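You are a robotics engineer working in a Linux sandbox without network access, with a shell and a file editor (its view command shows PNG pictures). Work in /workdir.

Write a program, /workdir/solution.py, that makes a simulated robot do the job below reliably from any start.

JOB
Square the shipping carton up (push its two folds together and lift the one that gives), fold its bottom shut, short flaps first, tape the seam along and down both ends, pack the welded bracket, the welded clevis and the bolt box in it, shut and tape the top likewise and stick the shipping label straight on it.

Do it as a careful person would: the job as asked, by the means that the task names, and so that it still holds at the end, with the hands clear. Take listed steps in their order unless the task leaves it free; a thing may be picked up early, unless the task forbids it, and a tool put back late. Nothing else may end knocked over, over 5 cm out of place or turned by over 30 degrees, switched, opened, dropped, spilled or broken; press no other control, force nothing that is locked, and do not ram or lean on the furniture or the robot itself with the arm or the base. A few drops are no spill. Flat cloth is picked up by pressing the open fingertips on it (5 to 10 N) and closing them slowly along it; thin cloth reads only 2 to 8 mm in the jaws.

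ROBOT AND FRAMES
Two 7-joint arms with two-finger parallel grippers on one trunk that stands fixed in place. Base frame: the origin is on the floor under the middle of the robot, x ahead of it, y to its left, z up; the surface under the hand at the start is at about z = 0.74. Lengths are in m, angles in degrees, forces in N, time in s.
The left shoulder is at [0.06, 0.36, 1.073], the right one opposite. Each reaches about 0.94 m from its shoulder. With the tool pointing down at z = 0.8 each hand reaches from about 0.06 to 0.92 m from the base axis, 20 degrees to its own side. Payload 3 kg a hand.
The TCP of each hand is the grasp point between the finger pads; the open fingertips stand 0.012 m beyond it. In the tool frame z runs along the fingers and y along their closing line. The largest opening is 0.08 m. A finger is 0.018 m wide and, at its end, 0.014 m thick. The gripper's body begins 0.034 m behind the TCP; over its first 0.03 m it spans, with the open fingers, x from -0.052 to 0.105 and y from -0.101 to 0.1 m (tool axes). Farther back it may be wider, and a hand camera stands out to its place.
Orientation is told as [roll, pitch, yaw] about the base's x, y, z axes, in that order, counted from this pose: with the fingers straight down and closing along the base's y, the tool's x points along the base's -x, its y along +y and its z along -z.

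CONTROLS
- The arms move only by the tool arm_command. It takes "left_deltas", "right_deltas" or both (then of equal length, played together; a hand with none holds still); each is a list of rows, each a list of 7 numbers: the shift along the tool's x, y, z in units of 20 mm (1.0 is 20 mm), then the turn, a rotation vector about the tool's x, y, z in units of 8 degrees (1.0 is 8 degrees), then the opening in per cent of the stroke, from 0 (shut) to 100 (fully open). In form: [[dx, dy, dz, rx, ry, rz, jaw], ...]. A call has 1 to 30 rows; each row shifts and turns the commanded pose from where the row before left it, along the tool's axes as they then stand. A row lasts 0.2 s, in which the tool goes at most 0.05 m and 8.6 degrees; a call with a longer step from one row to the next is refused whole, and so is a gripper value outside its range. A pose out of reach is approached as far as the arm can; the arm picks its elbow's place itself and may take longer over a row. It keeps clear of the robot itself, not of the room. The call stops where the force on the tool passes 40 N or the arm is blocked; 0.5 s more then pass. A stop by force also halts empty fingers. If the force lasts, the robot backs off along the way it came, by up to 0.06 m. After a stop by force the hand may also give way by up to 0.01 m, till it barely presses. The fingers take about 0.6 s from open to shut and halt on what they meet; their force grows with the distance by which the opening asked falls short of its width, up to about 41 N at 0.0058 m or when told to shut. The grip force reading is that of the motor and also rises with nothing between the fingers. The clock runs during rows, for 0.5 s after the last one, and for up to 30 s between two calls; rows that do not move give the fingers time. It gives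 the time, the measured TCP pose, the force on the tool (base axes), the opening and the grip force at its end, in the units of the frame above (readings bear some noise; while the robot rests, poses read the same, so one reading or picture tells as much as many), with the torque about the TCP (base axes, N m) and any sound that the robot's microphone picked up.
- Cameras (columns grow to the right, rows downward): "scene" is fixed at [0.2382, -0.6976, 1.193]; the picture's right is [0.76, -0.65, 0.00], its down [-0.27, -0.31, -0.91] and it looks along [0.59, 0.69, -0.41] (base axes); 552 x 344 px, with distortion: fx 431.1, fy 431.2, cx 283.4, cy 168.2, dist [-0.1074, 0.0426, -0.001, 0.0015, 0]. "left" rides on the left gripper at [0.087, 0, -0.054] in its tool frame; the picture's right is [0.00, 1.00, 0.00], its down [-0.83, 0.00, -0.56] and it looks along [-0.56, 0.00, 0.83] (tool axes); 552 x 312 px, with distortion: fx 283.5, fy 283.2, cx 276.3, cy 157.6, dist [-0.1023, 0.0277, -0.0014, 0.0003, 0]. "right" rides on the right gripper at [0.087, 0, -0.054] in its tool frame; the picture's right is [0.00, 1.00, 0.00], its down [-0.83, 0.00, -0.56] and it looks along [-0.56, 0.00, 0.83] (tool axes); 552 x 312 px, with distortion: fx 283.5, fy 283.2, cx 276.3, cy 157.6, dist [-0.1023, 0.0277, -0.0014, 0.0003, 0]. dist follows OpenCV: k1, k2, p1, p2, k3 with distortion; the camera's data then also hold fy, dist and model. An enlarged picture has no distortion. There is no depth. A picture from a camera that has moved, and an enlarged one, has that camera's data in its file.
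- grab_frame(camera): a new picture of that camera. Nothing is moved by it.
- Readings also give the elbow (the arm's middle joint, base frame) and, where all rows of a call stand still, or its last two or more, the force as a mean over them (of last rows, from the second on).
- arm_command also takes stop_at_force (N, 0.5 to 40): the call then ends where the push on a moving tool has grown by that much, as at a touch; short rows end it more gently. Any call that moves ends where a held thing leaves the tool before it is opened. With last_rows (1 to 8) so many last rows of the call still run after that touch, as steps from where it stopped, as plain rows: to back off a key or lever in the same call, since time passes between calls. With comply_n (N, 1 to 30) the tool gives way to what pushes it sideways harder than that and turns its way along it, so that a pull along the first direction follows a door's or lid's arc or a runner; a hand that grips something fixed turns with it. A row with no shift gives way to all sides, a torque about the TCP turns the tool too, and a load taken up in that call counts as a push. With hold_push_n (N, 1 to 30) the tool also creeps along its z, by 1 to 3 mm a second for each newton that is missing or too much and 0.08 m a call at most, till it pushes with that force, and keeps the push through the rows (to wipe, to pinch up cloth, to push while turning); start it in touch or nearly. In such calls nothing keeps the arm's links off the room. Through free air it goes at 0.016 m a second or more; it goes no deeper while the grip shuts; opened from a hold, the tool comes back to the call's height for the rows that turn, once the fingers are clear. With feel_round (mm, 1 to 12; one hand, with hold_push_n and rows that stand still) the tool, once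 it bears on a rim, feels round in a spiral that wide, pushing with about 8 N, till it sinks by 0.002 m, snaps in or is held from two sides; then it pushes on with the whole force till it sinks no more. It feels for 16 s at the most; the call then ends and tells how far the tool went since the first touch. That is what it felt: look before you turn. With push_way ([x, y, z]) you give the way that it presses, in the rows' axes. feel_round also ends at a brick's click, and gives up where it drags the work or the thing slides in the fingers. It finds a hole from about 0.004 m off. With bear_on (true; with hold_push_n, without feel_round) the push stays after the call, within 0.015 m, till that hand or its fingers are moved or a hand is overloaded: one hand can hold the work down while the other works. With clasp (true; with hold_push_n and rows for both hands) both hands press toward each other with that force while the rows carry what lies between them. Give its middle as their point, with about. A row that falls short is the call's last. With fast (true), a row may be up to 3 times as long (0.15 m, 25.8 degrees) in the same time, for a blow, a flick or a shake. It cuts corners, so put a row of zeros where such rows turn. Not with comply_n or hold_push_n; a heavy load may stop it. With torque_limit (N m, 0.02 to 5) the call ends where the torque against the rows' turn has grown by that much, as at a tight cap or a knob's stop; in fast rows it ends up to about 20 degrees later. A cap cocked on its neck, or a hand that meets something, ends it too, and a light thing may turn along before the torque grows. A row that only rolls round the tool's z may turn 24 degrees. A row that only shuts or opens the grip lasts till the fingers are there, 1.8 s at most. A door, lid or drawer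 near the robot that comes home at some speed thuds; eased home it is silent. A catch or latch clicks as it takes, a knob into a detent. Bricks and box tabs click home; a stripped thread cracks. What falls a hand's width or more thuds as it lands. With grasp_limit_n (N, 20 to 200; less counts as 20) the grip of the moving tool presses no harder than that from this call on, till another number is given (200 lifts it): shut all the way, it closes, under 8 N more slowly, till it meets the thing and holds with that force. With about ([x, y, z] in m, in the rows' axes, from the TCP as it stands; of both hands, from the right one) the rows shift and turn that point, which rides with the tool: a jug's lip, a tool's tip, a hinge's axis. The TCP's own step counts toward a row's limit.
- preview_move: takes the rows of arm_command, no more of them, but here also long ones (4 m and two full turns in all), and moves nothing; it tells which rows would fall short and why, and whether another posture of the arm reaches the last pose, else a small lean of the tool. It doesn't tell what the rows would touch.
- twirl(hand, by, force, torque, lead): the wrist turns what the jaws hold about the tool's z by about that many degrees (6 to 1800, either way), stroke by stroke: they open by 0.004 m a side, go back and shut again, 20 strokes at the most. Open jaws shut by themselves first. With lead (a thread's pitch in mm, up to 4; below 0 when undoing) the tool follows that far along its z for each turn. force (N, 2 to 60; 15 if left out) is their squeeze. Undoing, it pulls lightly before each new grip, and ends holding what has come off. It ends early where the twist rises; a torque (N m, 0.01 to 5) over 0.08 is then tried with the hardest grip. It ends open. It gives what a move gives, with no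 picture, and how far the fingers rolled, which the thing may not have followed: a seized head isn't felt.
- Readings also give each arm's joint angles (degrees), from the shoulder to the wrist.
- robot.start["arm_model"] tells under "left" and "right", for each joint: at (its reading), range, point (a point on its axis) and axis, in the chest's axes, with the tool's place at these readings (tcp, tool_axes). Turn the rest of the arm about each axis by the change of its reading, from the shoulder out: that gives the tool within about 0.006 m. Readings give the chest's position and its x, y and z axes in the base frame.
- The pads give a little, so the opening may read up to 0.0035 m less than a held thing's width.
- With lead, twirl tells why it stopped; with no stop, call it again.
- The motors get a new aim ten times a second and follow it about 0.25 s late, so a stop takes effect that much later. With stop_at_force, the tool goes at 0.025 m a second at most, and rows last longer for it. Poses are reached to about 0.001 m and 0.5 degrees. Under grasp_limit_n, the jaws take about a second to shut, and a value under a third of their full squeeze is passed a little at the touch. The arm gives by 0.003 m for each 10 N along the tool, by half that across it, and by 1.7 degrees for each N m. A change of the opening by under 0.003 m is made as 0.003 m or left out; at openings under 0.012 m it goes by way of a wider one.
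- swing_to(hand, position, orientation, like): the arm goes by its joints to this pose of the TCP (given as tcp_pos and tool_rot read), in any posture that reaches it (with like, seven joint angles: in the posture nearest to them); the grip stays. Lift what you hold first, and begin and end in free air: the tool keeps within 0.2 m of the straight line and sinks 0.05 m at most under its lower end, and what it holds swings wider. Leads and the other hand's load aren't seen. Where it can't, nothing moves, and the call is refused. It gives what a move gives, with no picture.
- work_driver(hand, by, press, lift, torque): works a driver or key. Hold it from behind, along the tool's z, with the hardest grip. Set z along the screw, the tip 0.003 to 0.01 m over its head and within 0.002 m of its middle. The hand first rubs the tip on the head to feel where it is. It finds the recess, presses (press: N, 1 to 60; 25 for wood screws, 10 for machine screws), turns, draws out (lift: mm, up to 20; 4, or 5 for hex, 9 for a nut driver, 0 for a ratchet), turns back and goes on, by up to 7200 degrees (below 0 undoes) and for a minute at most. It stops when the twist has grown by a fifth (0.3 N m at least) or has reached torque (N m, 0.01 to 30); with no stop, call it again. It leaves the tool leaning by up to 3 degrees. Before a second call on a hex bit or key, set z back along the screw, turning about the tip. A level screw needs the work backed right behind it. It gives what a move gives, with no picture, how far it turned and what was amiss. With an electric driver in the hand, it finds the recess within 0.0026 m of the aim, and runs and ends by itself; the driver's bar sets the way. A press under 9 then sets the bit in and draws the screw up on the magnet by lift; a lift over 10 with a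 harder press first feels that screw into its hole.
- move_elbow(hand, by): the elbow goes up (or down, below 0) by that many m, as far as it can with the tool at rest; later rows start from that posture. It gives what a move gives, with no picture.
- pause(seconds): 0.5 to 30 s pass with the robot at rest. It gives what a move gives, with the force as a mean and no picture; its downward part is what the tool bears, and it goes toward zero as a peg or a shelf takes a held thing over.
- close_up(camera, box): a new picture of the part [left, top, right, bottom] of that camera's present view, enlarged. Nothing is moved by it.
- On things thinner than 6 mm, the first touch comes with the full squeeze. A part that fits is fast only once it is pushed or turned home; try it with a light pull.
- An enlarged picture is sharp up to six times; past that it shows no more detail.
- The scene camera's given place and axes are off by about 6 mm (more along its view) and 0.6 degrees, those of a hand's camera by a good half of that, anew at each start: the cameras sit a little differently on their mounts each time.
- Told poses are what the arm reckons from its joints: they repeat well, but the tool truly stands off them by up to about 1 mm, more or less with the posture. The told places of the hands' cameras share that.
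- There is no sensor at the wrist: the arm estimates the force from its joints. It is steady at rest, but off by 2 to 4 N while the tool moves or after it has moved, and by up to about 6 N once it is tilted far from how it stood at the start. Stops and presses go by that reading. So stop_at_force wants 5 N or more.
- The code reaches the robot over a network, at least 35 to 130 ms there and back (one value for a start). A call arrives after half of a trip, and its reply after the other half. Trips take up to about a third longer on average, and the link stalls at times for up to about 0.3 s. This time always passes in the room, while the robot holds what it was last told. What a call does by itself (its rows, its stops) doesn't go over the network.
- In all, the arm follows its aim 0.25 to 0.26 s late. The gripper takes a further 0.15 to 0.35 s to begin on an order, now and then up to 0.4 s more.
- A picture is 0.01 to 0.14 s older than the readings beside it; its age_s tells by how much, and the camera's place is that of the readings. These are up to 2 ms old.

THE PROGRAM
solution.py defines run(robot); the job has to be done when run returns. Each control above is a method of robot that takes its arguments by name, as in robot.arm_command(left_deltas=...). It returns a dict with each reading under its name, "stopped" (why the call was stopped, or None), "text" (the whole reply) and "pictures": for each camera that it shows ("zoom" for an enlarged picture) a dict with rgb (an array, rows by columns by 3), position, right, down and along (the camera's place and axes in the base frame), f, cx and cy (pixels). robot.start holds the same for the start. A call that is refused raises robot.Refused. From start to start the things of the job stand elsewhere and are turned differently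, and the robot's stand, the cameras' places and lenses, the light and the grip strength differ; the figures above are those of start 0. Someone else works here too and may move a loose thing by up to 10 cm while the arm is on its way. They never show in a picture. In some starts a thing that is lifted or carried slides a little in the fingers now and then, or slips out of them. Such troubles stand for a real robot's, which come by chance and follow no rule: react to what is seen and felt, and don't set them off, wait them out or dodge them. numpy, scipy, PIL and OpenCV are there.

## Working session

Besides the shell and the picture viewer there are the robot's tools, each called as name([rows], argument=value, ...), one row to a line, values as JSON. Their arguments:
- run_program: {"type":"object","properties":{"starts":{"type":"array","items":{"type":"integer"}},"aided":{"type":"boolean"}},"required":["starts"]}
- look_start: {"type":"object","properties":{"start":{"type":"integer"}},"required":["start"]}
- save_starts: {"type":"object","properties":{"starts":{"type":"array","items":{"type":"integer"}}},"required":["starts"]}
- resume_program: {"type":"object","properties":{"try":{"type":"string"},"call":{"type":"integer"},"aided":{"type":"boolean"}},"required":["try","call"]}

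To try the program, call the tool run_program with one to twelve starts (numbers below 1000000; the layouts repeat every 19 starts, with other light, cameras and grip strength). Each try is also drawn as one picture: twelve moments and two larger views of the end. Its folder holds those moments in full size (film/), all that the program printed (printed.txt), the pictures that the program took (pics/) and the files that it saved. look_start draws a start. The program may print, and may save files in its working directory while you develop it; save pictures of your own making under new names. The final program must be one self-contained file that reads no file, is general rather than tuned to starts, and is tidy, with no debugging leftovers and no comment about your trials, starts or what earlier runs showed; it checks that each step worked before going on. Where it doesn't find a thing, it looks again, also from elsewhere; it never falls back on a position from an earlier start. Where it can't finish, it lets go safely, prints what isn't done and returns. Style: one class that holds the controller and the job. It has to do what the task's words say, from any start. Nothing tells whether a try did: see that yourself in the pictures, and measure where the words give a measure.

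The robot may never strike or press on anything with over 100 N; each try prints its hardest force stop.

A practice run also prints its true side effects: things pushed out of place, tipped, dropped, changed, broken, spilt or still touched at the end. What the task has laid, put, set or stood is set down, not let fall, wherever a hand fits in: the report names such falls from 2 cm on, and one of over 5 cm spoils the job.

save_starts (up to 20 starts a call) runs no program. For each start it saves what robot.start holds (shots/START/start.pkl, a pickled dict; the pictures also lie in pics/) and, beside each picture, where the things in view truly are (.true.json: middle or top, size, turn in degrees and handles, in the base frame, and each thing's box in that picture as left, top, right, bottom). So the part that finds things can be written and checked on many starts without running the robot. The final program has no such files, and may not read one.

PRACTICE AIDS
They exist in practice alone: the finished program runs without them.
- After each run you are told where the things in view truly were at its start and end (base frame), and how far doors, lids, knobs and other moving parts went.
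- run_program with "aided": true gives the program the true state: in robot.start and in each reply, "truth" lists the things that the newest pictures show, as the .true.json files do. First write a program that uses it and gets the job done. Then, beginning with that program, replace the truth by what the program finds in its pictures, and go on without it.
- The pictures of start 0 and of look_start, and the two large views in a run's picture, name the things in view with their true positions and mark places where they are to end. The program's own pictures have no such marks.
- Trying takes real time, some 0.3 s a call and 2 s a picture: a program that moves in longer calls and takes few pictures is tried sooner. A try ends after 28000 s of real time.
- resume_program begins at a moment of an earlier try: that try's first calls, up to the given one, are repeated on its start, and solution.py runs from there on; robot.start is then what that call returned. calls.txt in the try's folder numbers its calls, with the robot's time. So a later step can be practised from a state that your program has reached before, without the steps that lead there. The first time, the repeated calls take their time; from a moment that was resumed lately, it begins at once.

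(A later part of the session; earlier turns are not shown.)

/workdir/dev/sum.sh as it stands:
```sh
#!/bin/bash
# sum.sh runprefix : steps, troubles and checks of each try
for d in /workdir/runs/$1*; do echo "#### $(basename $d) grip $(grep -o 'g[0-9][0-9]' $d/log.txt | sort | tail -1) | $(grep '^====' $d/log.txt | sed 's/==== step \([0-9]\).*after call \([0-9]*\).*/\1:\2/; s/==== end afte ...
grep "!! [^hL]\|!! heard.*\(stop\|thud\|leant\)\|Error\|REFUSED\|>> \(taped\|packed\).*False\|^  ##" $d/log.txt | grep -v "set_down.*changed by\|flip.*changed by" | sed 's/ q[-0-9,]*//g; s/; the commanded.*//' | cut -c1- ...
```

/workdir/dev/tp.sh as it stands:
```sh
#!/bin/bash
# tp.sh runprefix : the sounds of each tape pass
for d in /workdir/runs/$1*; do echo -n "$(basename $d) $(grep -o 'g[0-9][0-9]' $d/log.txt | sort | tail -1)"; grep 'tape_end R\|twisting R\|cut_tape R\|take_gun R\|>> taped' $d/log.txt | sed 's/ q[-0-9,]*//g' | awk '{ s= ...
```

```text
truly, at the start (base frame, m): shipping carton middle [0.73, -0.275, 0.742], turned -90.0 degrees; welded bracket middle [0.638, -0.13, 0.759], turned -179.0 degrees; shipping carton inside top [0.686, -0.275, 0.818], turned -90.0 degrees; welded clevis middle [0.626, 0.086, 0.759], turned -176.0 degrees; bolt box middle [0.709, -0.048, 0.756], turned -74.0 degrees; shipping label middle [0.82, -0.06, 0.815], turned -90.0 degrees; shipping carton front bottom flap middle [0.641, -0.275, 0.742], turned to 0.0 degrees (shut 90.0, open 0.0); shipping carton left bottom flap middle [0.645, -0.24, 0.748], turned to 0.0 degrees (shut 90.0, open 0.0); shipping carton back bottom flap middle [0.641, -0.425, 0.751], turned to 0.0 degrees (shut 90.0, open 0.0); shipping carton right bottom flap middle [0.645, -0.46, 0.744], turned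 to -0.0 degrees (shut 90.0, open 0.0); shipping carton left wall middle [0.73, -0.24, 0.748], turned to 2.0 degrees (shut 90.0, open 0.0); shipping carton back wall middle [0.73, -0.425, 0.751], turned to 178.0 degrees (shut 90.0, open 0.0); shipping carton right wall middle [0.73, -0.46, 0.744], turned to 2.0 degrees (shut 90.0, open 0.0); label feeder middle [0.846, -0.06, 0.777], turned -90.0 degrees; shipping carton left top flap middle [0.815, -0.24, 0.748], turned to 0.0 degrees (shut 90.0, open 0.0); shipping carton front top flap middle [0.819, -0.275, 0.742], turned to 0.0 degrees (shut 90.0, open 0.0)
truly, at the end (base frame, m): welded bracket middle [0.638, -0.13, 0.759], turned -179.0 degrees; shipping carton inside top [0.686, -0.275, 0.818], turned -90.0 degrees; welded clevis middle [0.626, 0.086, 0.759], turned -176.0 degrees; bolt box middle [0.572, 0.254, 0.756], turned 23.0 degrees; shipping label middle [0.82, -0.06, 0.815], turned -90.0 degrees; label feeder middle [0.846, -0.06, 0.777], turned -90.0 degrees; shipping carton left bottom flap middle [0.645, -0.24, 0.748], turned to 0.0 degrees (shut 90.0, open 0.0); shipping carton back bottom flap middle [0.641, -0.425, 0.751], turned to 0.0 degrees (shut 90.0, open 0.0); shipping carton right bottom flap middle [0.645, -0.46, 0.744], turned to -0.0 degrees (shut 90.0, open 0.0); shipping carton left wall middle [0.73, -0.24, 0.748], turned to 2.0 degrees (shut 90.0, open 0.0); shipping carton front bottom flap middle [0.641, -0.275, 0.742], turned to 0.0 degrees (shut 90.0, open 0.0); shipping carton left top flap middle [0.815, -0.24, 0.748], turned to 0.0 degrees (shut 90.0, open 0.0); shipping carton back wall middle [0.73, -0.425, 0.751], turned to 178.0 degrees (shut 90.0, open 0.0); shipping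 carton right wall middle [0.73, -0.46, 0.744], turned to 2.0 degrees (shut 90.0, open 0.0); shipping carton front top flap middle [0.819, -0.275, 0.742], turned to 0.0 degrees (shut 90.0, open 0.0); red tape gun middle [0.744, -0.656, 0.769], turned 10.0 degrees
truly, parts that move: shipping carton front bottom flap turns from 90 (shut) to 0 (open) degrees: 0 at the start, 0 to 0 on the way, 0 at the end; shipping carton left bottom flap turns from 90 (shut) to 0 (open) degrees: 0 at the start, 0 to 0 on the way, 0 at the end; shipping carton back bottom flap turns from 90 (shut) to 0 (open) degrees: 0 at the start, 0 to 0 on the way, 0 at the end; shipping carton right bottom flap turns from 90 (shut) to 0 (open) degrees: -0 at the start, -0 to -0 on the way, -0 at the end; shipping carton left wall turns from 90 (shut) to 0 (open) degrees: 2 at the start, 2 to 2 on the way, 2 at the end; shipping carton back wall turns from 90 (shut) to 0 (open) degrees: 178 at the start, 178 to 178 on the way, 178 at the end; shipping carton right wall turns from 90 (shut) to 0 (open) degrees: 2 at the start, 2 to 2 on the way, 2 at the end; shipping carton left top flap turns from 90 (shut) to 0 (open) degrees: 0 at the start, 0 to 0 on the way, 0 at the end
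RuntimeError: a pose is out of reach

start 304: the program ran to its end; ended at 941 s after 451 calls; force stops 0; side effects: none; picture: runs/111_start304/film.png
truly, at the start (base frame, m): shipping carton middle [0.73, -0.075, 0.742], turned -90.0 degrees; welded bracket middle [0.712, 0.127, 0.759], turned -101.0 degrees; shipping carton inside top [0.685, -0.075, 0.818], turned -90.0 degrees; welded clevis middle [0.706, 0.284, 0.759], turned 32.0 degrees; bolt box middle [0.587, 0.106, 0.756], turned 147.0 degrees; shipping label middle [0.82, 0.14, 0.815], turned -90.0 degrees; shipping carton back bottom flap middle [0.641, -0.225, 0.751], turned to 0.0 degrees (shut 90.0, open 0.0); shipping carton right bottom flap middle [0.645, -0.26, 0.744], turned to -0.0 degrees (shut 90.0, open 0.0); shipping carton back wall middle [0.73, -0.225, 0.751], turned to 178.0 degrees (shut 90.0, open 0.0); shipping carton right wall middle [0.73, -0.26, 0.744], turned to 2.0 degrees (shut 90.0, open 0.0); shipping carton front bottom flap middle [0.641, -0.075, 0.742], turned to 0.0 degrees (shut 90.0, open 0.0); shipping carton left bottom flap middle [0.645, -0.04, 0.748], turned to 0.0 degrees (shut 90.0, open 0.0); shipping carton back top flap middle [0.819, -0.225, 0.751], turned to 0.0 degrees (shut 90.0, open 0.0); shipping carton left wall middle [0.73, -0.04, 0.748], turned to 2.0 degrees (shut 90.0, open 0.0); shipping carton right top flap middle [0.815, -0.26, 0.744], turned to -0.0 degrees (shut 90.0, open 0.0); shipping carton front top flap middle [0.819, -0.075, 0.742], turned to 0.0 degrees (shut 90.0, open 0.0)
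truly, at the end (base frame, m): shipping carton middle [0.665, -0.256, 0.792], turned 173.0 degrees; shipping label middle [0.675, -0.179, 0.845], turned -98.0 degrees; shipping carton front top flap middle [0.67, -0.218, 0.843], turned to 90.2 degrees (shut 90.0, open 0.0); red tape gun middle [0.746, -0.449, 0.769], turned 0.0 degrees; shipping carton right top flap middle [0.599, -0.169, 0.839], turned to 89.9 degrees (shut 90.0, open 0.0); shipping carton right wall middle [0.561, -0.165, 0.792], turned to 87.4 degrees (shut 90.0, open 0.0)
truly, parts that move: shipping carton back bottom flap turns from 90 (shut) to 0 (open) degrees: 0 at the start, -1.5 to 90.3 on the way, 90 at the end; shipping carton right bottom flap turns from 90 (shut) to 0 (open) degrees: -0 at the start, -0 to 119 on the way, 89.7 at the end; shipping carton back wall turns from 90 (shut) to 0 (open) degrees: 178 at the start, 45 to 178 on the way, 92.6 at the end; shipping carton right wall turns from 90 (shut) to 0 (open) degrees: 2 at the start, 2 to 135 on the way, 87.4 at the end; shipping carton front bottom flap turns from 90 (shut) to 0 (open) degrees: 0 at the start, -1.5 to 90.3 on the way, 90 at the end; shipping carton left bottom flap turns from 90 (shut) to 0 (open) degrees: 0 at the start, 0 to 112.4 on the way, 89.7 at the end; shipping carton back top flap turns from 90 (shut) to 0 (open) degrees: 0 at the start, -141.6 to 90.3 on the way, 90.2 at the end; shipping carton left wall turns from 90 (shut) to 0 (open) degrees: 2 at the start, 2 to 135 on the way, 87.4 at the end

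start 305: the program ran to its end; ended at 1007 s after 492 calls; force stops 0; side effects: none; picture: runs/111_start305/film.png
truly, at the start (base frame, m): shipping carton middle [0.743, -0.088, 0.742], turned -95.0 degrees; welded bracket middle [0.848, 0.288, 0.759], turned -32.0 degrees; shipping carton inside top [0.699, -0.083, 0.818], turned -95.0 degrees; welded clevis middle [0.751, 0.363, 0.759], turned -174.0 degrees; bolt box middle [0.693, 0.172, 0.756], turned 154.0 degrees; shipping label middle [0.893, 0.136, 0.815], turned -80.0 degrees; shipping carton back bottom flap middle [0.64, -0.228, 0.751], turned to 0.0 degrees (shut 90.0, open 0.0); shipping carton back wall middle [0.729, -0.237, 0.751], turned to 178.0 degrees (shut 90.0, open 0.0); shipping carton front bottom flap middle [0.655, -0.079, 0.742], turned to 0.0 degrees (shut 90.0, open 0.0); shipping carton left bottom flap middle [0.662, -0.045, 0.748], turned to 0.0 degrees (shut 90.0, open 0.0); shipping carton left wall middle [0.747, -0.053, 0.748], turned to 2.0 degrees (shut 90.0, open 0.0); shipping carton back top flap middle [0.817, -0.245, 0.751], turned to 0.0 degrees (shut 90.0, open 0.0); shipping carton front top flap middle [0.832, -0.096, 0.742], turned to 0.0 degrees (shut 90.0, open 0.0); shipping carton left top flap middle [0.831, -0.061, 0.748], turned to 0.0 degrees (shut 90.0, open 0.0)
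truly, at the end (base frame, m): shipping carton middle [0.661, -0.265, 0.792], turned 170.0 degrees; shipping label middle [0.674, -0.19, 0.845], turned -100.0 degrees; shipping carton front top flap middle [0.667, -0.227, 0.843], turned to 90.2 degrees (shut 90.0, open 0.0); shipping carton right top flap middle [0.598, -0.175, 0.839], turned to 89.9 degrees (shut 90.0, open 0.0); shipping carton right wall middle [0.56, -0.17, 0.792], turned to 87.5 degrees (shut 90.0, open 0.0); shipping carton left top flap middle [0.743, -0.202, 0.839], turned to 89.9 degrees (shut 90.0, open 0.0)
truly, parts that move: shipping carton back bottom flap turns from 90 (shut) to 0 (open) degrees: 0 at the start, -1.4 to 90.3 on the way, 90 at the end; shipping carton back wall turns from 90 (shut) to 0 (open) degrees: 178 at the start, 45 to 178 on the way, 92.5 at the end; shipping carton front bottom flap turns from 90 (shut) to 0 (open) degrees: 0 at the start, -1.2 to 90.3 on the way, 90 at the end; shipping carton left bottom flap turns from 90 (shut) to 0 (open) degrees: 0 at the start, 0 to 114.1 on the way, 89.7 at the end; shipping carton left wall turns from 90 (shut) to 0 (open) degrees: 2 at the start, 2 to 135 on the way, 87.5 at the end; shipping carton back top flap turns from 90 (shut) to 0 (open) degrees: 0 at the start, -143.1 to 90.3 on the way, 90.2 at the end; shipping carton front top flap turns from 90 (shut) to 0 (open) degrees: 0 at the start, -142.5 to 90.3 on the way, 90.2 at the end; shipping carton left top flap turns from 90 (shut) to 0 (open) degrees: 0 at the start, 0 to 119.3 on the way, 89.9 at the end

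start 306: the program ran to its end; ended at 968 s after 479 calls; force stops 1, the hardest at 40 N; side effects: none; picture: runs/111_start306/film.png
truly, at the start (base frame, m): shipping carton middle [0.779, -0.292, 0.742], turned -101.0 degrees; welded bracket middle [0.726, -0.062, 0.759], turned -101.0 degrees; shipping carton inside top [0.735, -0.284, 0.818], turned -101.0 degrees; welded clevis middle [0.606, 0.076, 0.759], turned -38.0 degrees; bolt box middle [0.615, -0.074, 0.756], turned 27.0 degrees; shipping label middle [0.82, -0.06, 0.815], turned -90.0 degrees; shipping carton back bottom flap middle [0.664, -0.423, 0.751], turned to 0.0 degrees (shut 90.0, open 0.0); shipping carton front bottom flap middle [0.692, -0.276, 0.742], turned to 0.0 degrees (shut 90.0, open 0.0); shipping carton left bottom flap middle [0.702, -0.242, 0.748], turned to 0.0 degrees (shut 90.0, open 0.0); label feeder middle [0.846, -0.06, 0.777], turned -90.0 degrees; shipping carton back wall middle [0.751, -0.439, 0.751], turned to 178.0 degrees (shut 90.0, open 0.0); shipping carton left wall middle [0.785, -0.258, 0.748], turned to 2.0 degrees (shut 90.0, open 0.0)
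truly, at the end (base frame, m): shipping carton middle [0.665, -0.347, 0.792], turned 172.0 degrees; shipping label middle [0.675, -0.272, 0.845], turned -98.0 degrees; shipping carton front top flap middle [0.671, -0.309, 0.843], turned to 90.2 degrees (shut 90.0, open 0.0); shipping carton right top flap middle [0.601, -0.259, 0.839], turned to 89.9 degrees (shut 90.0, open 0.0); shipping carton right wall middle [0.563, -0.254, 0.792], turned to 87.5 degrees (shut 90.0, open 0.0); shipping carton back top flap middle [0.676, -0.232, 0.843], turned to 90.2 degrees (shut 90.0, open 0.0); shipping carton left top flap middle [0.746, -0.283, 0.839], turned to 89.9 degrees (shut 90.0, open 0.0); red tape gun middle [0.749, -0.649, 0.769], turned 9.0 degrees; shipping carton left wall middle [0.784, -0.287, 0.792], turned to 87.5 degrees (shut 90.0, open 0.0)
truly, parts that move: shipping carton back bottom flap turns from 90 (shut) to 0 (open) degrees: 0 at the start, -1 to 90.3 on the way, 90 at the end; shipping carton front bottom flap turns from 90 (shut) to 0 (open) degrees: 0 at the start, -1.1 to 90.3 on the way, 90 at the end; shipping carton left bottom flap turns from 90 (shut) to 0 (open) degrees: 0 at the start, 0 to 117.1 on the way, 89.7 at the end; shipping carton back wall turns from 90 (shut) to 0 (open) degrees: 178 at the start, 45 to 178 on the way, 92.5 at the end; shipping carton left wall turns from 90 (shut) to 0 (open) degrees: 2 at the start, 2 to 135 on the way, 87.5 at the end; shipping carton back top flap turns from 90 (shut) to 0 (open) degrees: 0 at the start, -141 to 90.3 on the way, 90.2 at the end; shipping carton front top flap turns from 90 (shut) to 0 (open) degrees: 0 at the start, -142.6 to 90.3 on the way, 90.2 at the end; shipping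 carton left top flap turns from 90 (shut) to 0 (open) degrees: 0 at the start, 0 to 118.2 on the way, 89.9 at the end

start 307: the program ran to its end; ended at 852 s after 409 calls; force stops 0; side effects: none; picture: runs/111_start307/film.png
truly, at the start (base frame, m): shipping carton middle [0.73, -0.175, 0.742], turned -90.0 degrees; welded bracket middle [0.704, -0.008, 0.759], turned 169.0 degrees; shipping carton inside top [0.685, -0.175, 0.818], turned -90.0 degrees; welded clevis middle [0.646, 0.166, 0.759], turned 1.0 degrees; bolt box middle [0.571, 0.069, 0.756], turned -69.0 degrees; shipping label middle [0.82, 0.04, 0.815], turned -90.0 degrees; shipping carton back bottom flap middle [0.641, -0.325, 0.751], turned to 0.0 degrees (shut 90.0, open 0.0); shipping carton right bottom flap middle [0.645, -0.36, 0.744], turned to -0.0 degrees (shut 90.0, open 0.0); shipping carton back wall middle [0.73, -0.325, 0.751], turned to 178.0 degrees (shut 90.0, open 0.0); shipping carton front bottom flap middle [0.641, -0.175, 0.742], turned to 0.0 degrees (shut 90.0, open 0.0); shipping carton right wall middle [0.73, -0.36, 0.744], turned to 2.0 degrees (shut 90.0, open 0.0); shipping carton left bottom flap middle [0.645, -0.14, 0.748], turned to 0.0 degrees (shut 90.0, open 0.0); label feeder middle [0.846, 0.04, 0.777], turned -90.0 degrees; shipping carton left wall middle [0.73, -0.14, 0.748], turned to 2.0 degrees (shut 90.0, open 0.0); shipping carton back top flap middle [0.819, -0.325, 0.751], turned to 0.0 degrees (shut 90.0, open 0.0); shipping carton right top flap middle [0.815, -0.36, 0.744], turned to -0.0 degrees (shut 90.0, open 0.0)
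truly, at the end (base frame, m): shipping carton middle [0.665, -0.331, 0.792], turned 172.0 degrees; shipping label middle [0.677, -0.255, 0.845], turned -98.0 degrees; shipping carton front top flap middle [0.67, -0.293, 0.843], turned to 90.2 degrees (shut 90.0, open 0.0); shipping carton right top flap middle [0.6, -0.242, 0.839], turned to 89.9 degrees (shut 90.0, open 0.0); shipping carton right wall middle [0.562, -0.238, 0.792], turned to 87.4 degrees (shut 90.0, open 0.0); shipping carton back top flap middle [0.675, -0.216, 0.843], turned to 90.2 degrees (shut 90.0, open 0.0); red tape gun middle [0.75, -0.552, 0.769], turned 10.0 degrees
truly, parts that move: shipping carton back bottom flap turns from 90 (shut) to 0 (open) degrees: 0 at the start, -1.9 to 90.3 on the way, 90 at the end; shipping carton right bottom flap turns from 90 (shut) to 0 (open) degrees: -0 at the start, -0 to 117.6 on the way, 89.7 at the end; shipping carton back wall turns from 90 (shut) to 0 (open) degrees: 178 at the start, 45 to 178 on the way, 92.6 at the end; shipping carton front bottom flap turns from 90 (shut) to 0 (open) degrees: 0 at the start, -1.3 to 90.3 on the way, 90 at the end; shipping carton right wall turns from 90 (shut) to 0 (open) degrees: 2 at the start, 2 to 135 on the way, 87.4 at the end; shipping carton left bottom flap turns from 90 (shut) to 0 (open) degrees: 0 at the start, 0 to 113 on the way, 89.7 at the end; shipping carton left wall turns from 90 (shut) to 0 (open) degrees: 2 at the start, 2 to 135 on the way, 87.4 at the end; shipping carton back top flap turns from 90 (shut) to 0 (open) degrees: 0 at the start, -141.5 to 90.3 on the way, 90.2 at the end

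start 308: the program ran to its end; ended at 876 s after 408 calls; force stops 0; side effects: none; picture: runs/111_start308/film.png
truly, at the start (base frame, m): shipping carton middle [0.697, -0.172, 0.742], turned -73.0 degrees; welded bracket middle [0.654, 0.191, 0.759], turned -88.0 degrees; shipping carton inside top [0.654, -0.185, 0.818], turned -73.0 degrees; welded clevis middle [0.767, 0.252, 0.759], turned -128.0 degrees; bolt box middle [0.582, 0.013, 0.756], turned -92.0 degrees; shipping label middle [0.743, 0.062, 0.815], turned -118.0 degrees; shipping carton back bottom flap middle [0.656, -0.341, 0.751], turned to 0.0 degrees (shut 90.0, open 0.0); shipping carton front bottom flap middle [0.612, -0.198, 0.742], turned to 0.0 degrees (shut 90.0, open 0.0); shipping carton left bottom flap middle [0.605, -0.163, 0.748], turned to 0.0 degrees (shut 90.0, open 0.0); shipping carton right bottom flap middle [0.67, -0.374, 0.744], turned to -0.0 degrees (shut 90.0, open 0.0); shipping carton back wall middle [0.741, -0.315, 0.751], turned to 178.0 degrees (shut 90.0, open 0.0); label feeder middle [0.766, 0.05, 0.777], turned -118.0 degrees; shipping carton left wall middle [0.686, -0.138, 0.748], turned to 2.0 degrees (shut 90.0, open 0.0); shipping carton right wall middle [0.752, -0.349, 0.744], turned to 2.0 degrees (shut 90.0, open 0.0); shipping carton back top flap middle [0.826, -0.289, 0.751], turned to 0.0 degrees (shut 90.0, open 0.0); shipping carton front top flap middle [0.782, -0.146, 0.742], turned to 0.0 degrees (shut 90.0, open 0.0)
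truly, at the end (base frame, m): shipping carton middle [0.667, -0.339, 0.792], turned 172.0 degrees; shipping label middle [0.675, -0.263, 0.845], turned -99.0 degrees; shipping carton front top flap middle [0.672, -0.301, 0.843], turned to 90.2 degrees (shut 90.0, open 0.0); shipping carton right top flap middle [0.602, -0.25, 0.839], turned to 89.9 degrees (shut 90.0, open 0.0); shipping carton right wall middle [0.564, -0.246, 0.792], turned to 87.4 degrees (shut 90.0, open 0.0); shipping carton back top flap middle [0.677, -0.224, 0.843], turned to 90.2 degrees (shut 90.0, open 0.0); red tape gun middle [0.742, -0.565, 0.769], turned 29.0 degrees; shipping carton front bottom flap middle [0.672, -0.301, 0.742], turned to 90.0 degrees (shut 90.0, open 0.0)
truly, parts that move: shipping carton back bottom flap turns from 90 (shut) to 0 (open) degrees: 0 at the start, -1.6 to 90.3 on the way, 90 at the end; shipping carton front bottom flap turns from 90 (shut) to 0 (open) degrees: 0 at the start, -1.5 to 90.2 on the way, 90 at the end; shipping carton left bottom flap turns from 90 (shut) to 0 (open) degrees: 0 at the start, 0 to 111.9 on the way, 89.7 at the end; shipping carton right bottom flap turns from 90 (shut) to 0 (open) degrees: -0 at the start, -0 to 118.1 on the way, 89.7 at the end; shipping carton back wall turns from 90 (shut) to 0 (open) degrees: 178 at the start, 45 to 178 on the way, 92.6 at the end; shipping carton left wall turns from 90 (shut) to 0 (open) degrees: 2 at the start, 2 to 135 on the way, 87.4 at the end; shipping carton right wall turns from 90 (shut) to 0 (open) degrees: 2 at the start, 2 to 135 on the way, 87.4 at the end; shipping carton back top flap turns from 90 (shut) to 0 (open) degrees: 0 at the start, -142 to 90.3 on the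 way, 90.2 at the end

start 309: the program ran to its end; ended at 1005 s after 478 calls; force stops 0; side effects: none; picture: runs/111_start309/film.png
truly, at the start (base frame, m): shipping carton middle [0.713, -0.323, 0.742], turned -73.0 degrees; welded bracket middle [0.687, -0.113, 0.759], turned -3.0 degrees; shipping carton inside top [0.67, -0.336, 0.818], turned -73.0 degrees; welded clevis middle [0.78, 0.083, 0.759], turned 149.0 degrees; bolt box middle [0.718, -0.015, 0.756], turned 123.0 degrees; shipping label middle [0.852, -0.087, 0.815], turned -106.0 degrees; shipping carton front bottom flap middle [0.628, -0.349, 0.742], turned to 0.0 degrees (shut 90.0, open 0.0); shipping carton left bottom flap middle [0.621, -0.314, 0.748], turned to 0.0 degrees (shut 90.0, open 0.0); shipping carton back bottom flap middle [0.672, -0.492, 0.751], turned to 0.0 degrees (shut 90.0, open 0.0); shipping carton right bottom flap middle [0.686, -0.525, 0.744], turned to -0.0 degrees (shut 90.0, open 0.0); shipping carton left wall middle [0.702, -0.289, 0.748], turned to 2.0 degrees (shut 90.0, open 0.0); shipping carton back wall middle [0.757, -0.466, 0.751], turned to 178.0 degrees (shut 90.0, open 0.0); shipping carton right wall middle [0.767, -0.5, 0.744], turned to 2.0 degrees (shut 90.0, open 0.0); shipping carton left top flap middle [0.784, -0.264, 0.748], turned to 0.0 degrees (shut 90.0, open 0.0); shipping carton front top flap middle [0.798, -0.297, 0.742], turned to 0.0 degrees (shut 90.0, open 0.0); shipping carton back top flap middle [0.841, -0.44, 0.751], turned to 0.0 degrees (shut 90.0, open 0.0)
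truly, at the end (base frame, m): shipping carton middle [0.669, -0.345, 0.792], turned 173.0 degrees; shipping label middle [0.675, -0.27, 0.845], turned -98.0 degrees; shipping carton front top flap middle [0.674, -0.307, 0.843], turned to 90.2 degrees (shut 90.0, open 0.0); shipping carton right top flap middle [0.602, -0.258, 0.839], turned to 89.9 degrees (shut 90.0, open 0.0); shipping carton right wall middle [0.564, -0.254, 0.792], turned to 87.5 degrees (shut 90.0, open 0.0); shipping carton back top flap middle [0.677, -0.229, 0.843], turned to 90.2 degrees (shut 90.0, open 0.0); shipping carton left top flap middle [0.748, -0.279, 0.839], turned to 89.9 degrees (shut 90.0, open 0.0); shipping carton front bottom flap middle [0.674, -0.307, 0.742], turned to 90.0 degrees (shut 90.0, open 0.0); red tape gun middle [0.756, -0.702, 0.769], turned 31.0 degrees
truly, parts that move: shipping carton front bottom flap turns from 90 (shut) to 0 (open) degrees: 0 at the start, -1.2 to 90.2 on the way, 90 at the end; shipping carton left bottom flap turns from 90 (shut) to 0 (open) degrees: 0 at the start, 0 to 115.8 on the way, 89.7 at the end; shipping carton back bottom flap turns from 90 (shut) to 0 (open) degrees: 0 at the start, -1 to 90.3 on the way, 90 at the end; shipping carton right bottom flap turns from 90 (shut) to 0 (open) degrees: -0 at the start, -0 to 118.2 on the way, 89.7 at the end; shipping carton left wall turns from 90 (shut) to 0 (open) degrees: 2 at the start, 2 to 135 on the way, 87.5 at the end; shipping carton back wall turns from 90 (shut) to 0 (open) degrees: 178 at the start, 45 to 178 on the way, 92.5 at the end; shipping carton right wall turns from 90 (shut) to 0 (open) degrees: 2 at the start, 2 to 135 on the way, 87.5 at the end; shipping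 carton left top flap turns from 90 (shut) to 0 (open) degrees: 0 at the start, 0 to 119 on the way, 89.9 at the end

start 310: the program ran to its end; ended at 850 s after 398 calls; force stops 0; side effects: none; picture: runs/111_start310/film.png
truly, at the start (base frame, m): shipping carton middle [0.675, -0.211, 0.742], turned -101.0 degrees; welded bracket middle [0.672, 0.165, 0.759], turned -119.0 degrees; shipping carton inside top [0.631, -0.202, 0.818], turned -101.0 degrees; welded clevis middle [0.675, -0.002, 0.759], turned 35.0 degrees; bolt box middle [0.816, 0.178, 0.756], turned 114.0 degrees; shipping label middle [0.83, -0.02, 0.815], turned -109.0 degrees; shipping carton back bottom flap middle [0.559, -0.341, 0.751], turned to 0.0 degrees (shut 90.0, open 0.0); shipping carton right bottom flap middle [0.556, -0.376, 0.744], turned to -0.0 degrees (shut 90.0, open 0.0); shipping carton back wall middle [0.646, -0.358, 0.751], turned to 178.0 degrees (shut 90.0, open 0.0); shipping carton back top flap middle [0.733, -0.375, 0.751], turned to 0.0 degrees (shut 90.0, open 0.0); shipping carton front bottom flap middle [0.588, -0.194, 0.742], turned to 0.0 degrees (shut 90.0, open 0.0); red tape gun middle [0.741, -0.57, 0.769], turned 29.0 degrees; shipping carton left bottom flap middle [0.598, -0.16, 0.748], turned to 0.0 degrees (shut 90.0, open 0.0); shipping carton left wall middle [0.682, -0.177, 0.748], turned to 2.0 degrees (shut 90.0, open 0.0); shipping carton front top flap middle [0.762, -0.228, 0.742], turned to 0.0 degrees (shut 90.0, open 0.0); shipping carton left top flap middle [0.765, -0.193, 0.748], turned to 0.0 degrees (shut 90.0, open 0.0)
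truly, at the end (base frame, m): shipping carton middle [0.663, -0.347, 0.792], turned 172.0 degrees; shipping label middle [0.675, -0.271, 0.845], turned -98.0 degrees; shipping carton front top flap middle [0.668, -0.309, 0.843], turned to 90.2 degrees (shut 90.0, open 0.0); shipping carton right top flap middle [0.598, -0.258, 0.839], turned to 89.9 degrees (shut 90.0, open 0.0); shipping carton right wall middle [0.56, -0.254, 0.792], turned to 87.4 degrees (shut 90.0, open 0.0); shipping carton back top flap middle [0.673, -0.232, 0.843], turned to 90.2 degrees (shut 90.0, open 0.0); shipping carton left top flap middle [0.743, -0.283, 0.839], turned to 89.9 degrees (shut 90.0, open 0.0); red tape gun middle [0.74, -0.566, 0.769], turned 28.0 degrees; shipping carton left wall middle [0.781, -0.287, 0.792], turned to 87.4 degrees (shut 90.0, open 0.0); shipping carton back wall middle [0.679, -0.194, 0.792], turned to 92.6 degrees (shut 90.0, open 0.0)
truly, parts that move: shipping carton back bottom flap turns from 90 (shut) to 0 (open) degrees: 0 at the start, -1.5 to 90.3 on the way, 90 at the end; shipping carton right bottom flap turns from 90 (shut) to 0 (open) degrees: -0 at the start, -0 to 118 on the way, 89.7 at the end; shipping carton back wall turns from 90 (shut) to 0 (open) degrees: 178 at the start, 45 to 178 on the way, 92.6 at the end; shipping carton back top flap turns from 90 (shut) to 0 (open) degrees: 0 at the start, -142.8 to 90.3 on the way, 90.2 at the end; shipping carton front bottom flap turns from 90 (shut) to 0 (open) degrees: 0 at the start, -1.5 to 90.3 on the way, 90 at the end; shipping carton left bottom flap turns from 90 (shut) to 0 (open) degrees: 0 at the start, 0 to 116 on the way, 89.7 at the end; shipping carton left wall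 turns from 90 (shut) to 0 (open) degrees: 2 at the start, 2 to 135 on the way, 87.4 at the end; shipping carton front top flap turns from 90 (shut) to 0 (open) degrees: 0 at the start, -142.9 to 90.3 on the way, 90.2 at the end

start 311: the program ran to its end; ended at 828 s after 395 calls; force stops 0; side effects: none; picture: runs/111_start311/film.png
truly, at the start (base frame, m): shipping carton middle [0.695, -0.197, 0.742], turned -79.0 degrees; welded bracket middle [0.691, 0.17, 0.759], turned 160.0 degrees; shipping carton inside top [0.652, -0.205, 0.818], turned -79.0 degrees; welded clevis middle [0.806, 0.173, 0.759], turned -112.0 degrees; bolt box middle [0.676, 0.048, 0.756], turned 170.0 degrees; shipping label middle [0.764, 0.011, 0.815], turned -89.0 degrees; shipping carton front bottom flap middle [0.608, -0.214, 0.742], turned to 0.0 degrees (shut 90.0, open 0.0); shipping carton left bottom flap middle [0.605, -0.178, 0.748], turned to 0.0 degrees (shut 90.0, open 0.0); shipping carton back bottom flap middle [0.637, -0.361, 0.751], turned to 0.0 degrees (shut 90.0, open 0.0); shipping carton right bottom flap middle [0.647, -0.394, 0.744], turned to -0.0 degrees (shut 90.0, open 0.0); shipping carton left wall middle [0.689, -0.162, 0.748], turned to 2.0 degrees (shut 90.0, open 0.0); shipping carton back wall middle [0.724, -0.344, 0.751], turned to 178.0 degrees (shut 90.0, open 0.0); shipping carton left top flap middle [0.772, -0.146, 0.748], turned to 0.0 degrees (shut 90.0, open 0.0); shipping carton front top flap middle [0.783, -0.18, 0.742], turned to 0.0 degrees (shut 90.0, open 0.0); label feeder middle [0.79, 0.012, 0.777], turned -89.0 degrees; shipping carton back top flap middle [0.811, -0.327, 0.751], turned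 to 0.0 degrees (shut 90.0, open 0.0)
truly, at the end (base frame, m): shipping carton middle [0.67, -0.332, 0.792], turned 173.0 degrees; shipping label middle [0.675, -0.256, 0.845], turned -97.0 degrees; shipping carton front top flap middle [0.675, -0.294, 0.843], turned to 90.2 degrees (shut 90.0, open 0.0); shipping carton right top flap middle [0.603, -0.245, 0.839], turned to 89.9 degrees (shut 90.0, open 0.0); shipping carton right wall middle [0.565, -0.241, 0.792], turned to 87.4 degrees (shut 90.0, open 0.0); shipping carton back top flap middle [0.678, -0.217, 0.843], turned to 90.2 degrees (shut 90.0, open 0.0); shipping carton left top flap middle [0.749, -0.267, 0.839], turned to 89.9 degrees (shut 90.0, open 0.0); red tape gun middle [0.762, -0.521, 0.769], turned 14.0 degrees
truly, parts that move: shipping carton front bottom flap turns from 90 (shut) to 0 (open) degrees: 0 at the start, -1.4 to 90.3 on the way, 90 at the end; shipping carton left bottom flap turns from 90 (shut) to 0 (open) degrees: 0 at the start, 0 to 116.1 on the way, 89.7 at the end; shipping carton back bottom flap turns from 90 (shut) to 0 (open) degrees: 0 at the start, -1.3 to 90.3 on the way, 90 at the end; shipping carton right bottom flap turns from 90 (shut) to 0 (open) degrees: -0 at the start, -0 to 117.3 on the way, 89.7 at the end; shipping carton left wall turns from 90 (shut) to 0 (open) degrees: 2 at the start, 2 to 135 on the way, 87.4 at the end; shipping carton back wall turns from 90 (shut) to 0 (open) degrees: 178 at the start, 45 to 178 on the way, 92.6 at the end; shipping carton left top flap turns from 90 (shut) to 0 (open) degrees: 0 at the start, 0 to 116.3 on the way, 89.9 at the end; shipping carton front top flap turns from 90 (shut) to 0 (open) degrees: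 0 at the start, -142.1 to 90.3 on the way, 90.2 at the end
```

```bash
cd /workdir; dev/sum.sh 111; dev/tp.sh 111; cut -c1-330 runs/111_start303/log.txt | tail -32
```

```text
#### 111_start300 grip g35 | 0:0 1:6 2:85 3:120 4:174 5:196 6:267 7:305 8:355 end 386 
#### 111_start301 grip g44 | 0:0 1:6 2:79 3:114 4:165 5:187 6:275 7:315 8:367 end 397 
#### 111_start302 grip g38 | 0:0 1:6 2:79 3:113 4:167 5:189 6:261 7:299 8:352 end 383 
#### 111_start303 grip g41 | 0:0 1:6 
#21 43 pick/travel L 616,-39,980 F1,-0,-1 w80.0 !! left hand out of reach, approached as far as the arm can: row 10 (row 10: joint 1 at its end (1 is at the shoulder); short by 0.015 m and 1.0 degrees)
    raise RuntimeError(self.state["stopped"] or "a pose is out of reach")
RuntimeError: a pose is out of reach
#25 47 let_go/let_go L 618,-38,989 F-0,1,-2 w80.0 !! left hand out of reach, approached as far as the arm can: row 2 (row 2: joint 1 at its end (1 is at the shoulder); short by 0.01 m and 0.0 degrees)
#28 49 rest/travel L 618,-36,1000 F2,1,-1 w80.0 !! left hand out of reach, approached as far as the arm can: row 1 (row 1: joint 1 at its end (1 is at the shoulder); short by 0.02 m and 0.0 degrees)
#30 51 rest/travel L 619,-35,1010 F0,1,-0 w80.0 !! left hand out of reach, approached as far as the arm can: row 1 (row 1: joint 1 at its end (1 is at the shoulder); short by 0.016 m and 0.0 degrees)
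#31 52 look/travel L 620,-34,1020 F-0,1,-1 w80.0 !! left hand out of reach, approached as far as the arm can: row 1 (row 1: joint 1 at its end (1 is at the shoulder); short by 0.03 m and 0.0 degrees)
#32 53 look/travel L 622,-32,1030 F0,1,-1 w80.0 R 500,-500,1070 F2,-0,2 w80.0 !! left hand out of reach, approached as far as the arm can: row 1 (row 1: joint 1 at its end (1 is at the shoulder); short by 0.02 
    raise RuntimeError(self.state["stopped"] or "a pose is out of reach")
RuntimeError: a pose is out of reach
#### 111_start304 grip g43 | 0:0 1:6 2:101 3:137 4:188 5:210 6:297 7:335 8:418 end 450 
#369 779 tape_once/return_gun R 681,-456,914 F-0,2,-1 w0.0g30 !! stopped in row 17 (right hand): the held thing left the tool
    raise RuntimeError(self.state["stopped"] or "a pose is out of reach")
RuntimeError: stopped in row 17 (right hand): the held thing left the tool
#395 828 mend/drag_gun R 845,-386,809 F0,0,0 w40.0 !! stopped in row 2 (right hand): the force on the tool changed by as much as was asked
#403 843 mend/drag_gun R 837,-402,806 F1,2,1 w40.0 !! stopped in row 2 (right hand): the force on the tool changed by as much as was asked
#412 858 mend/drag_gun R 788,-424,806 F1,2,-0 w40.0 !! stopped in row 2 (right hand): the force on the tool changed by as much as was asked
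#### 111_start305 grip g23 | 0:0 1:6 2:73 3:109 4:159 5:181 6:301 7:338 8:458 end 490 
#214 420 put_in/travel R 624,149,891 F-1,1,-0 w0.0g18 !! stopped in row 3 (right hand): the held thing left the tool
    raise RuntimeError(self.state["stopped"] or "a pose is out of reach")
RuntimeError: stopped in row 3 (right hand): the held thing left the tool
  >> packed ('bracket',) False
#364 742 draw_tape/tape_end R 405,-146,968 F-5,-0,-3 w22.1g22 !! right hand out of reach, approached as far as the arm can: row 2 (row 2: joint 2, 4 at its end (1 is at the shoulder); short by 0.005 m and 1.0 d
    raise RuntimeError(self.state["stopped"] or "a pose is out of reach")
RuntimeError: a pose is out of reach
  >> taped () False
#### 111_start306 grip g38 | 0:0 1:6 2:127 3:161 4:213 5:235 6:359 7:396 8:447 end 478 
#14 26 relay/travel L 587,145,798 F-0,-2,-1 w0.0g29 !! stopped in row 6 (left hand): the held thing left the tool
    raise RuntimeError(self.state["stopped"] or "a pose is out of reach")
RuntimeError: stopped in row 6 (left hand): the held thing left the tool
#73 135 repeat/open_tube L 595,-124,754 F-0,-0,-0 w43.5 R 584,-515,759 F0,-1,0 w44.2 !! stopped in row 1 (left hand): the force on the tool passed its limit at 40 N (the readings are from after the stop)
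    raise RuntimeError(self.state["stopped"] or "a pose is out of reach")
RuntimeError: stopped in row 1 (left hand): the force on the tool passed its limit at 40 N (the readings are from after the stop)
#245 479 relay/travel L 623,167,827 F1,-1,1 w0.0g27 !! stopped in row 5 (left hand): the held thing left the tool
    raise RuntimeError(self.state["stopped"] or "a pose is out of reach")
RuntimeError: stopped in row 5 (left hand): the held thing left the tool
  >> packed ('bracket',) False
#304 583 put_in/pick R 601,100,814 F-1,-1,2 w0.0g30 !! stopped in row 3 (right hand): the held thing left the tool
    raise RuntimeError(self.state["stopped"] or "a pose is out of reach")
RuntimeError: stopped in row 3 (right hand): the held thing left the tool
  >> packed ('clevis',) False
#### 111_start307 grip g36 | 0:0 1:6 2:91 3:126 4:178 5:200 6:286 7:325 8:375 end 407 
#### 111_start308 grip g39 | 0:0 1:6 2:73 3:107 4:159 5:181 6:280 7:320 8:374 end 406 
#### 111_start309 grip g42 | 0:0 1:15 2:118 3:152 4:204 5:226 6:324 7:390 8:443 end 476 
#39 64 pick/travel L 666,-49,980 F0,0,0 w79.7 !! left hand out of reach, approached as far as the arm can: row 11 (row 11: joint 1 at its end (1 is at the shoulder); short by 0.028 m and 2.0 degrees)
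    raise RuntimeError(self.state["stopped"] or "a pose is out of reach")
RuntimeError: a pose is out of reach
#44 69 let_go/let_go L 662,-48,1025 F0,1,0 w79.7 !! left hand out of reach, approached as far as the arm can: row 2 (row 2: joint 1 at its end (1 is at the shoulder); short by 0.005 m and 0.0 degrees)
#255 504 relay/pick L 782,84,798 F0,0,-1 w0.0g32 !! stopped in row 3 (left hand): the held thing left the tool
    raise RuntimeError(self.state["stopped"] or "a pose is out of reach")
RuntimeError: stopped in row 3 (left hand): the held thing left the tool
  >> packed ('clevis',) False
#### 111_start310 grip g39 | 0:0 1:6 2:72 3:106 4:157 5:179 6:275 7:313 8:364 end 396 
#### 111_start311 grip g35 | 0:0 1:12 2:78 3:112 4:164 5:186 6:273 7:311 8:362 end 393 
111_start300 g35
   2.0r 2.0. 2.0r 2.0. 2.0. 2.0. 2.0r 2.0r 2.0r cS True
   2.0r 2.0r 2.0r 2.3r 2.3r 2.3r cS True
111_start301 g44
   1.8r 1.8r 1.8r 1.8r 1.8r 1.8r cS True
   1.8r 1.8. 1.8. 1.8. 1.8r 1.8r 1.8r 1.8r cS True
111_start302 g38
   1.8r 1.8r 1.8. 1.8. 1.8. 2.1r 2.1r 2.1r cS True
   1.8r 1.8r 1.8r 2.1r 2.1r 2.1r cS True
111_start303 g41
111_start304 g43
   1.8r 1.8r 1.8r 1.8r 1.8r 1.8r cS True
   1.8r 1.8r 1.8r 1.8r 1.8r 1.8r cS True
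111_start305 g23
   2.1rr 2.9r 2.9r 2.9. 3.1r cS True
   2.1rr 2.1.  False
   2.1rr 2.9r 2.9r 2.9r cS True
111_start306 g38
   1.8r 1.8r 1.8r 1.8r 1.8r 1.8r cS True
   1.8r 1.8. 1.8. 1.8. 1.8r 1.8r 1.8r 1.8r cS True
111_start307 g36
   1.9r 1.9r 1.9r 2.0r 2.0r 2.0r cS True
   1.9rr 1.9r 1.9r 2.0r 2.0r 2.0r cS True
111_start308 g39
   1.8r 1.8r 1.8r 2.1r 2.1r 2.1r cS True
   1.8r 1.8r 1.8r 1.8r 2.1r 2.1r cS True
111_start309 g42
   1.9r 1.9r 1.9r 1.9r 1.9r 1.9r cS True
   1.9r 1.9r 1.9r 1.9r 1.9r 1.9r cS True
111_start310 g39
   1.8r 1.8r 1.8r 1.8r 1.8r 1.8r cS True
   1.8r 1.8r 1.8r 1.8r 1.8r 1.8r cS True
111_start311 g35
   1.8r 1.8. 1.8. 1.8. 1.8r 2.0r 2.0r 2.0r cS True
   1.8r 1.8. 1.8r 1.8r 2.0r 2.0r 2.1r cS True
#30 51 rest/travel L 619,-35,1010 F0,1,-0 w80.0 q164,-69,-92,82,-66,92,67 !! left hand out of reach, approached as far as the arm can: row 1 (row 1: joint 1 at its end (1 is at the shoulder); short by 0.016 m and 0.0 degrees)
#31 52 look/travel L 620,-34,1020 F-0,1,-1 w80.0 q164,-67,-93,82,-64,92,66 !! left hand out of reach, approached as far as the arm can: row 1 (row 1: joint 1 at its end (1 is at the shoulder); short by 0.03 m and 0.0 degrees)
#32 53 look/travel L 622,-32,1030 F0,1,-1 w80.0 q164,-66,-93,81,-63,92,66 R 500,-500,1070 F2,-0,2 w80.0 q-18,-14,0,135,0,60,-18 !! left hand out of reach, approached as far as the arm can: row 1 (row 1: joint 1 at its end (1 is at the shoulder); short by 0.02 m and 0.0 degrees)
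Traceback (most recent call last):
  File "solution.py", line 1533, in run
    try: exp(job, px, cfg)
         ~~~^^^^^^^^^^^^^^
  File "solution.py", line 1573, in exp
    steps[i][1]()
    ~~~~~~~~~~~^^
  File "solution.py", line 945, in square_up
    self.lay_out()
    ~~~~~~~~~~~~^^
  File "solution.py", line 861, in lay_out
    place = self.find_lying()
  File "solution.py", line 1540, in wrapped
    r = f(*a, **k)
  File "solution.py", line 662, in find_lying
    views = self.view_lying()
  File "solution.py", line 657, in view_lying
    return self.look(left=((x, y + 0.13), 90, 35, 0.4), right=((x, y - 0.08), 290, 30, 0.38))
           ~~~~~~~~~^^^^^^^^^^^^^^^^^^^^^^^^^^^^^^^^^^^^^^^^^^^^^^^^^^^^^^^^^^^^^^^^^^^^^^^^^
  File "solution.py", line 379, in look
    self.travel({side: self.view_pose(side, *wish) for side, wish in wishes.items()}, height)
    ~~~~~~~~~~~^^^^^^^^^^^^^^^^^^^^^^^^^^^^^^^^^^^^^^^^^^^^^^^^^^^^^^^^^^^^^^^^^^^^^^^^^^^^^^
  File "solution.py", line 292, in travel
    self.move(routes, **options)
    ~~~~~~~~~^^^^^^^^^^^^^^^^^^^
  File "solution.py", line 250, in move
    raise RuntimeError(self.state["stopped"] or "a pose is out of reach")
RuntimeError: a pose is out of reach
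```

```bash
cd /workdir; grep "^#\|>>" runs/111_start303/log.txt | cut -c1-200 | sed -n 1,36p; echo; grep "^#\|>>" runs/111_start309/log.txt | cut -c1-180 | awk -F'[# ]' '$2>=33 && $2<=62'
```

```text
#1 2 look/travel L 625,120,1086 F0,2,0 w80.0 q17,18,6,90,3,83,22 R 625,-401,1085 F-0,1,3 w80.0 q-2,10,-2,101,-0,81,-4
#2 pic0 left
#3 pic1 right
#4 8 look/travel L 710,-41,1018 F1,0,-1 w80.0 q18,43,19,66,-8,69,-48 R 770,-531,1009 F0,-0,1 w80.0 q-18,35,8,78,-8,65,-119
#5 pic2 left
#6 pic3 right
  >> spot gun [ 0.7442 -0.6554 10.3026] match 0.91 truth ([0.744, -0.656, 0.769], 10.0, 0)
  >> spot feeder [ 0.8231 -0.0596  0.5372] match 0.78 truth ([0.846, -0.06, 0.777], -90.0, 0)
  >> spot bracket [ 0.6389 -0.1287  0.381 ] match 0.98 truth ([0.638, -0.13, 0.759], -179.0, 0)
  >> spot clevis [0.627  0.0875 4.2838] match 1.00 truth ([0.626, 0.086, 0.759], -176.0, 0)
  >> spot bolt box [  0.7101  -0.0464 105.5566] match 0.83 truth ([0.709, -0.048, 0.756], -74.0, 0)
#7 16 rest/travel R 500,-500,1070 F1,0,2 w80.0 q-18,-14,0,135,0,60,-18
#8 20 pick/travel L 705,-27,877 F-1,-0,-1 w80.0 q14,43,18,94,-7,24,-45
#9 pic4 left
  >> spot bolt box [  0.7092  -0.0468 105.606 ] match 1.00 truth ([0.709, -0.048, 0.756], -74.0, 0)
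#10 21 relay/pick L 704,-28,827 F0,0,-2 w71.0 q16,48,17,93,-8,20,-44
#11 24 relay/pick L 704,-28,768 F-1,-1,-2 w71.0 q17,56,15,90,-9,16,-44
#12 26 pick/grip L 704,-28,768 F-1,-0,-2 w46.5g40 q17,56,15,90,-9,16,-45
#13 27 relay/pick L 704,-28,797 F-1,-0,-3 w45.2g36 q16,52,16,92,-9,18,-44
#14 32 relay/travel L 553,242,796 F-1,1,0 w44.5g40 q61,31,-41,140,-5,8,52
#15 33 relay/set_down L 553,242,778 F-1,-0,2 w44.5g41 q59,34,-38,140,-4,6,53
#16 34 relay/set_down L 553,241,775 F-0,1,1 w44.5g40 q58,35,-38,139,-4,5,53 !! stopped in row 1 (left hand): the force on the tool changed by as much as was asked; the commanded pose now lies on the r
#17 35 set_down/grip L 553,241,775 F-1,1,1 w70.5 q58,35,-38,139,-4,5,53
#18 36 relay/set_down L 554,242,875 F0,2,0 w70.5 q74,20,-56,142,-12,18,54
#19 40 look/travel L 546,249,929 F-0,2,-0 w70.5 q122,-33,-106,124,-30,65,35
#20 pic5 left
  >> spot bolt box [ 0.5743  0.255  23.0744] match 1.00 truth ([0.572, 0.254, 0.756], 23.0, 0)
#21 43 pick/travel L 616,-39,980 F1,-0,-1 w80.0 q164,-71,-93,84,-68,90,67 !! left hand out of reach, approached as far as the arm can: row 10 (row 10: joint 1 at its end (1 is at the shoulder); short 
#22 44 let_go/let_go
#23 45 let_go/grip L 616,-39,980 F1,0,-0 w80.0 q164,-71,-93,84,-68,90,67
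#24 46 let_go/grip R 500,-501,1070 F0,0,0 w80.0 q-18,-14,0,135,0,60,-18
#25 47 let_go/let_go L 618,-38,989 F-0,1,-2 w80.0 q164,-71,-93,83,-67,91,67 !! left hand out of reach, approached as far as the arm can: row 2 (row 2: joint 1 at its end (1 is at the shoulder); short 
#26 48 let_go/let_go R 500,-500,1090 F2,0,2 w80.0 q-18,-16,0,133,0,63,-18
#27 48 let_go/let_go R 500,-500,1090 F2,0,2 w80.0 q-18,-16,0,133,0,63,-18
#28 49 rest/travel L 618,-36,1000 F2,1,-1 w80.0 q163,-70,-92,83,-67,91,67 !! left hand out of reach, approached as far as the arm can: row 1 (row 1: joint 1 at its end (1 is at the shoulder); short by
#29 51 rest/travel R 500,-500,1070 F-1,-1,2 w80.0 q-18,-14,0,135,0,60,-18

#33 54 relay/set_down L 559,240,784 F-2,0,11 w44.8g41 q58,33,-38,139,-10,6,57
#34 56 relay/set_down L 558,241,783 F-2,1,-1 w44.6g40 q57,33,-38,139,-10,7,56 !! stopped in row 1 (left hand): the force on the tool changed by as much as was asked; the commanded 
#35 56 set_down/grip L 558,242,783 F-2,0,0 w70.5 q56,33,-38,138,-10,7,56
#36 58 relay/set_down L 559,242,883 F-0,-1,0 w70.5 q70,17,-53,141,-18,20,57
#37 61 look/travel L 553,251,930 F-1,-1,1 w70.5 q129,-26,-114,123,-22,62,28
#38 pic12 left
#39 64 pick/travel L 666,-49,980 F0,0,0 w79.7 q164,-77,-90,86,-90,86,68 !! left hand out of reach, approached as far as the arm can: row 11 (row 11: joint 1 at its end (1 is at the
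#40 66 let_go/let_go
#41 66 let_go/grip L 666,-49,980 F0,0,0 w79.7 q164,-77,-90,86,-90,86,68
#42 67 let_go/grip R 500,-500,1070 F-1,0,-0 w79.9 q-27,-15,9,135,3,60,-20
#43 68 let_go/let_go L 661,-49,1000 F-1,0,0 w79.7 q163,-75,-88,86,-88,87,68
#44 69 let_go/let_go L 662,-48,1025 F0,1,0 w79.7 q164,-69,-92,85,-81,84,67 !! left hand out of reach, approached as far as the arm can: row 2 (row 2: joint 1 at its end (1 is at th
#45 70 let_go/let_go R 500,-500,1090 F-1,1,-1 w79.9 q-27,-16,9,133,3,63,-20
#46 71 let_go/let_go R 500,-500,1090 F-0,1,-1 w79.9 q-27,-16,9,133,3,63,-20
#47 75 rest/travel L 500,500,1071 F-1,1,-1 w79.7 q80,-83,-64,128,-68,106,33
#48 79 let_go/rest L 500,500,1070 F-0,0,-1 w79.7 q-16,-14,-2,135,-0,60,-18
#49 80 rest/travel R 500,-500,1070 F-1,0,-0 w79.9 q-27,-15,9,135,3,60,-20
#50 84 look/travel L 638,-107,946 F0,0,-1 w79.7 q26,51,20,60,-11,78,38
#51 pic13 left
#52 87 pick/travel L 690,-111,878 F-0,2,-1 w79.7 q29,49,12,78,-31,40,54
#53 pic14 left
#54 89 relay/pick L 688,-110,827 F0,1,-0 w31.9 q30,54,10,78,-32,36,56
#55 92 relay/pick L 688,-110,767 F-1,1,0 w31.9 q32,61,8,74,-33,32,58
#56 93 pick/grip L 688,-110,767 F-2,1,2 w5.9g42 q32,61,8,74,-33,32,58
#57 94 relay/pick L 688,-109,797 F-0,1,-3 w5.9g41 q31,57,8,76,-33,34,57
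#58 97 relay/travel L 577,130,798 F-2,2,-3 w5.9g41 q33,29,-11,128,-45,13,88
#59 98 relay/set_down L 577,131,780 F-2,1,-3 w5.9g41 q34,32,-12,127,-47,11,90
#60 99 relay/set_down L 578,132,768 F-0,1,-2 w5.9g41 q33,34,-12,126,-49,10,92 !! stopped in row 1 (left hand): the force on the tool changed by as much as was asked; the commanded 
#61 100 set_down/grip L 577,131,768 F-1,0,-0 w31.9 q33,34,-12,126,-49,10,92
#62 102 relay/set_down L 577,132,867 F-0,1,1 w31.9 q28,19,-4,131,-39,20,80
```

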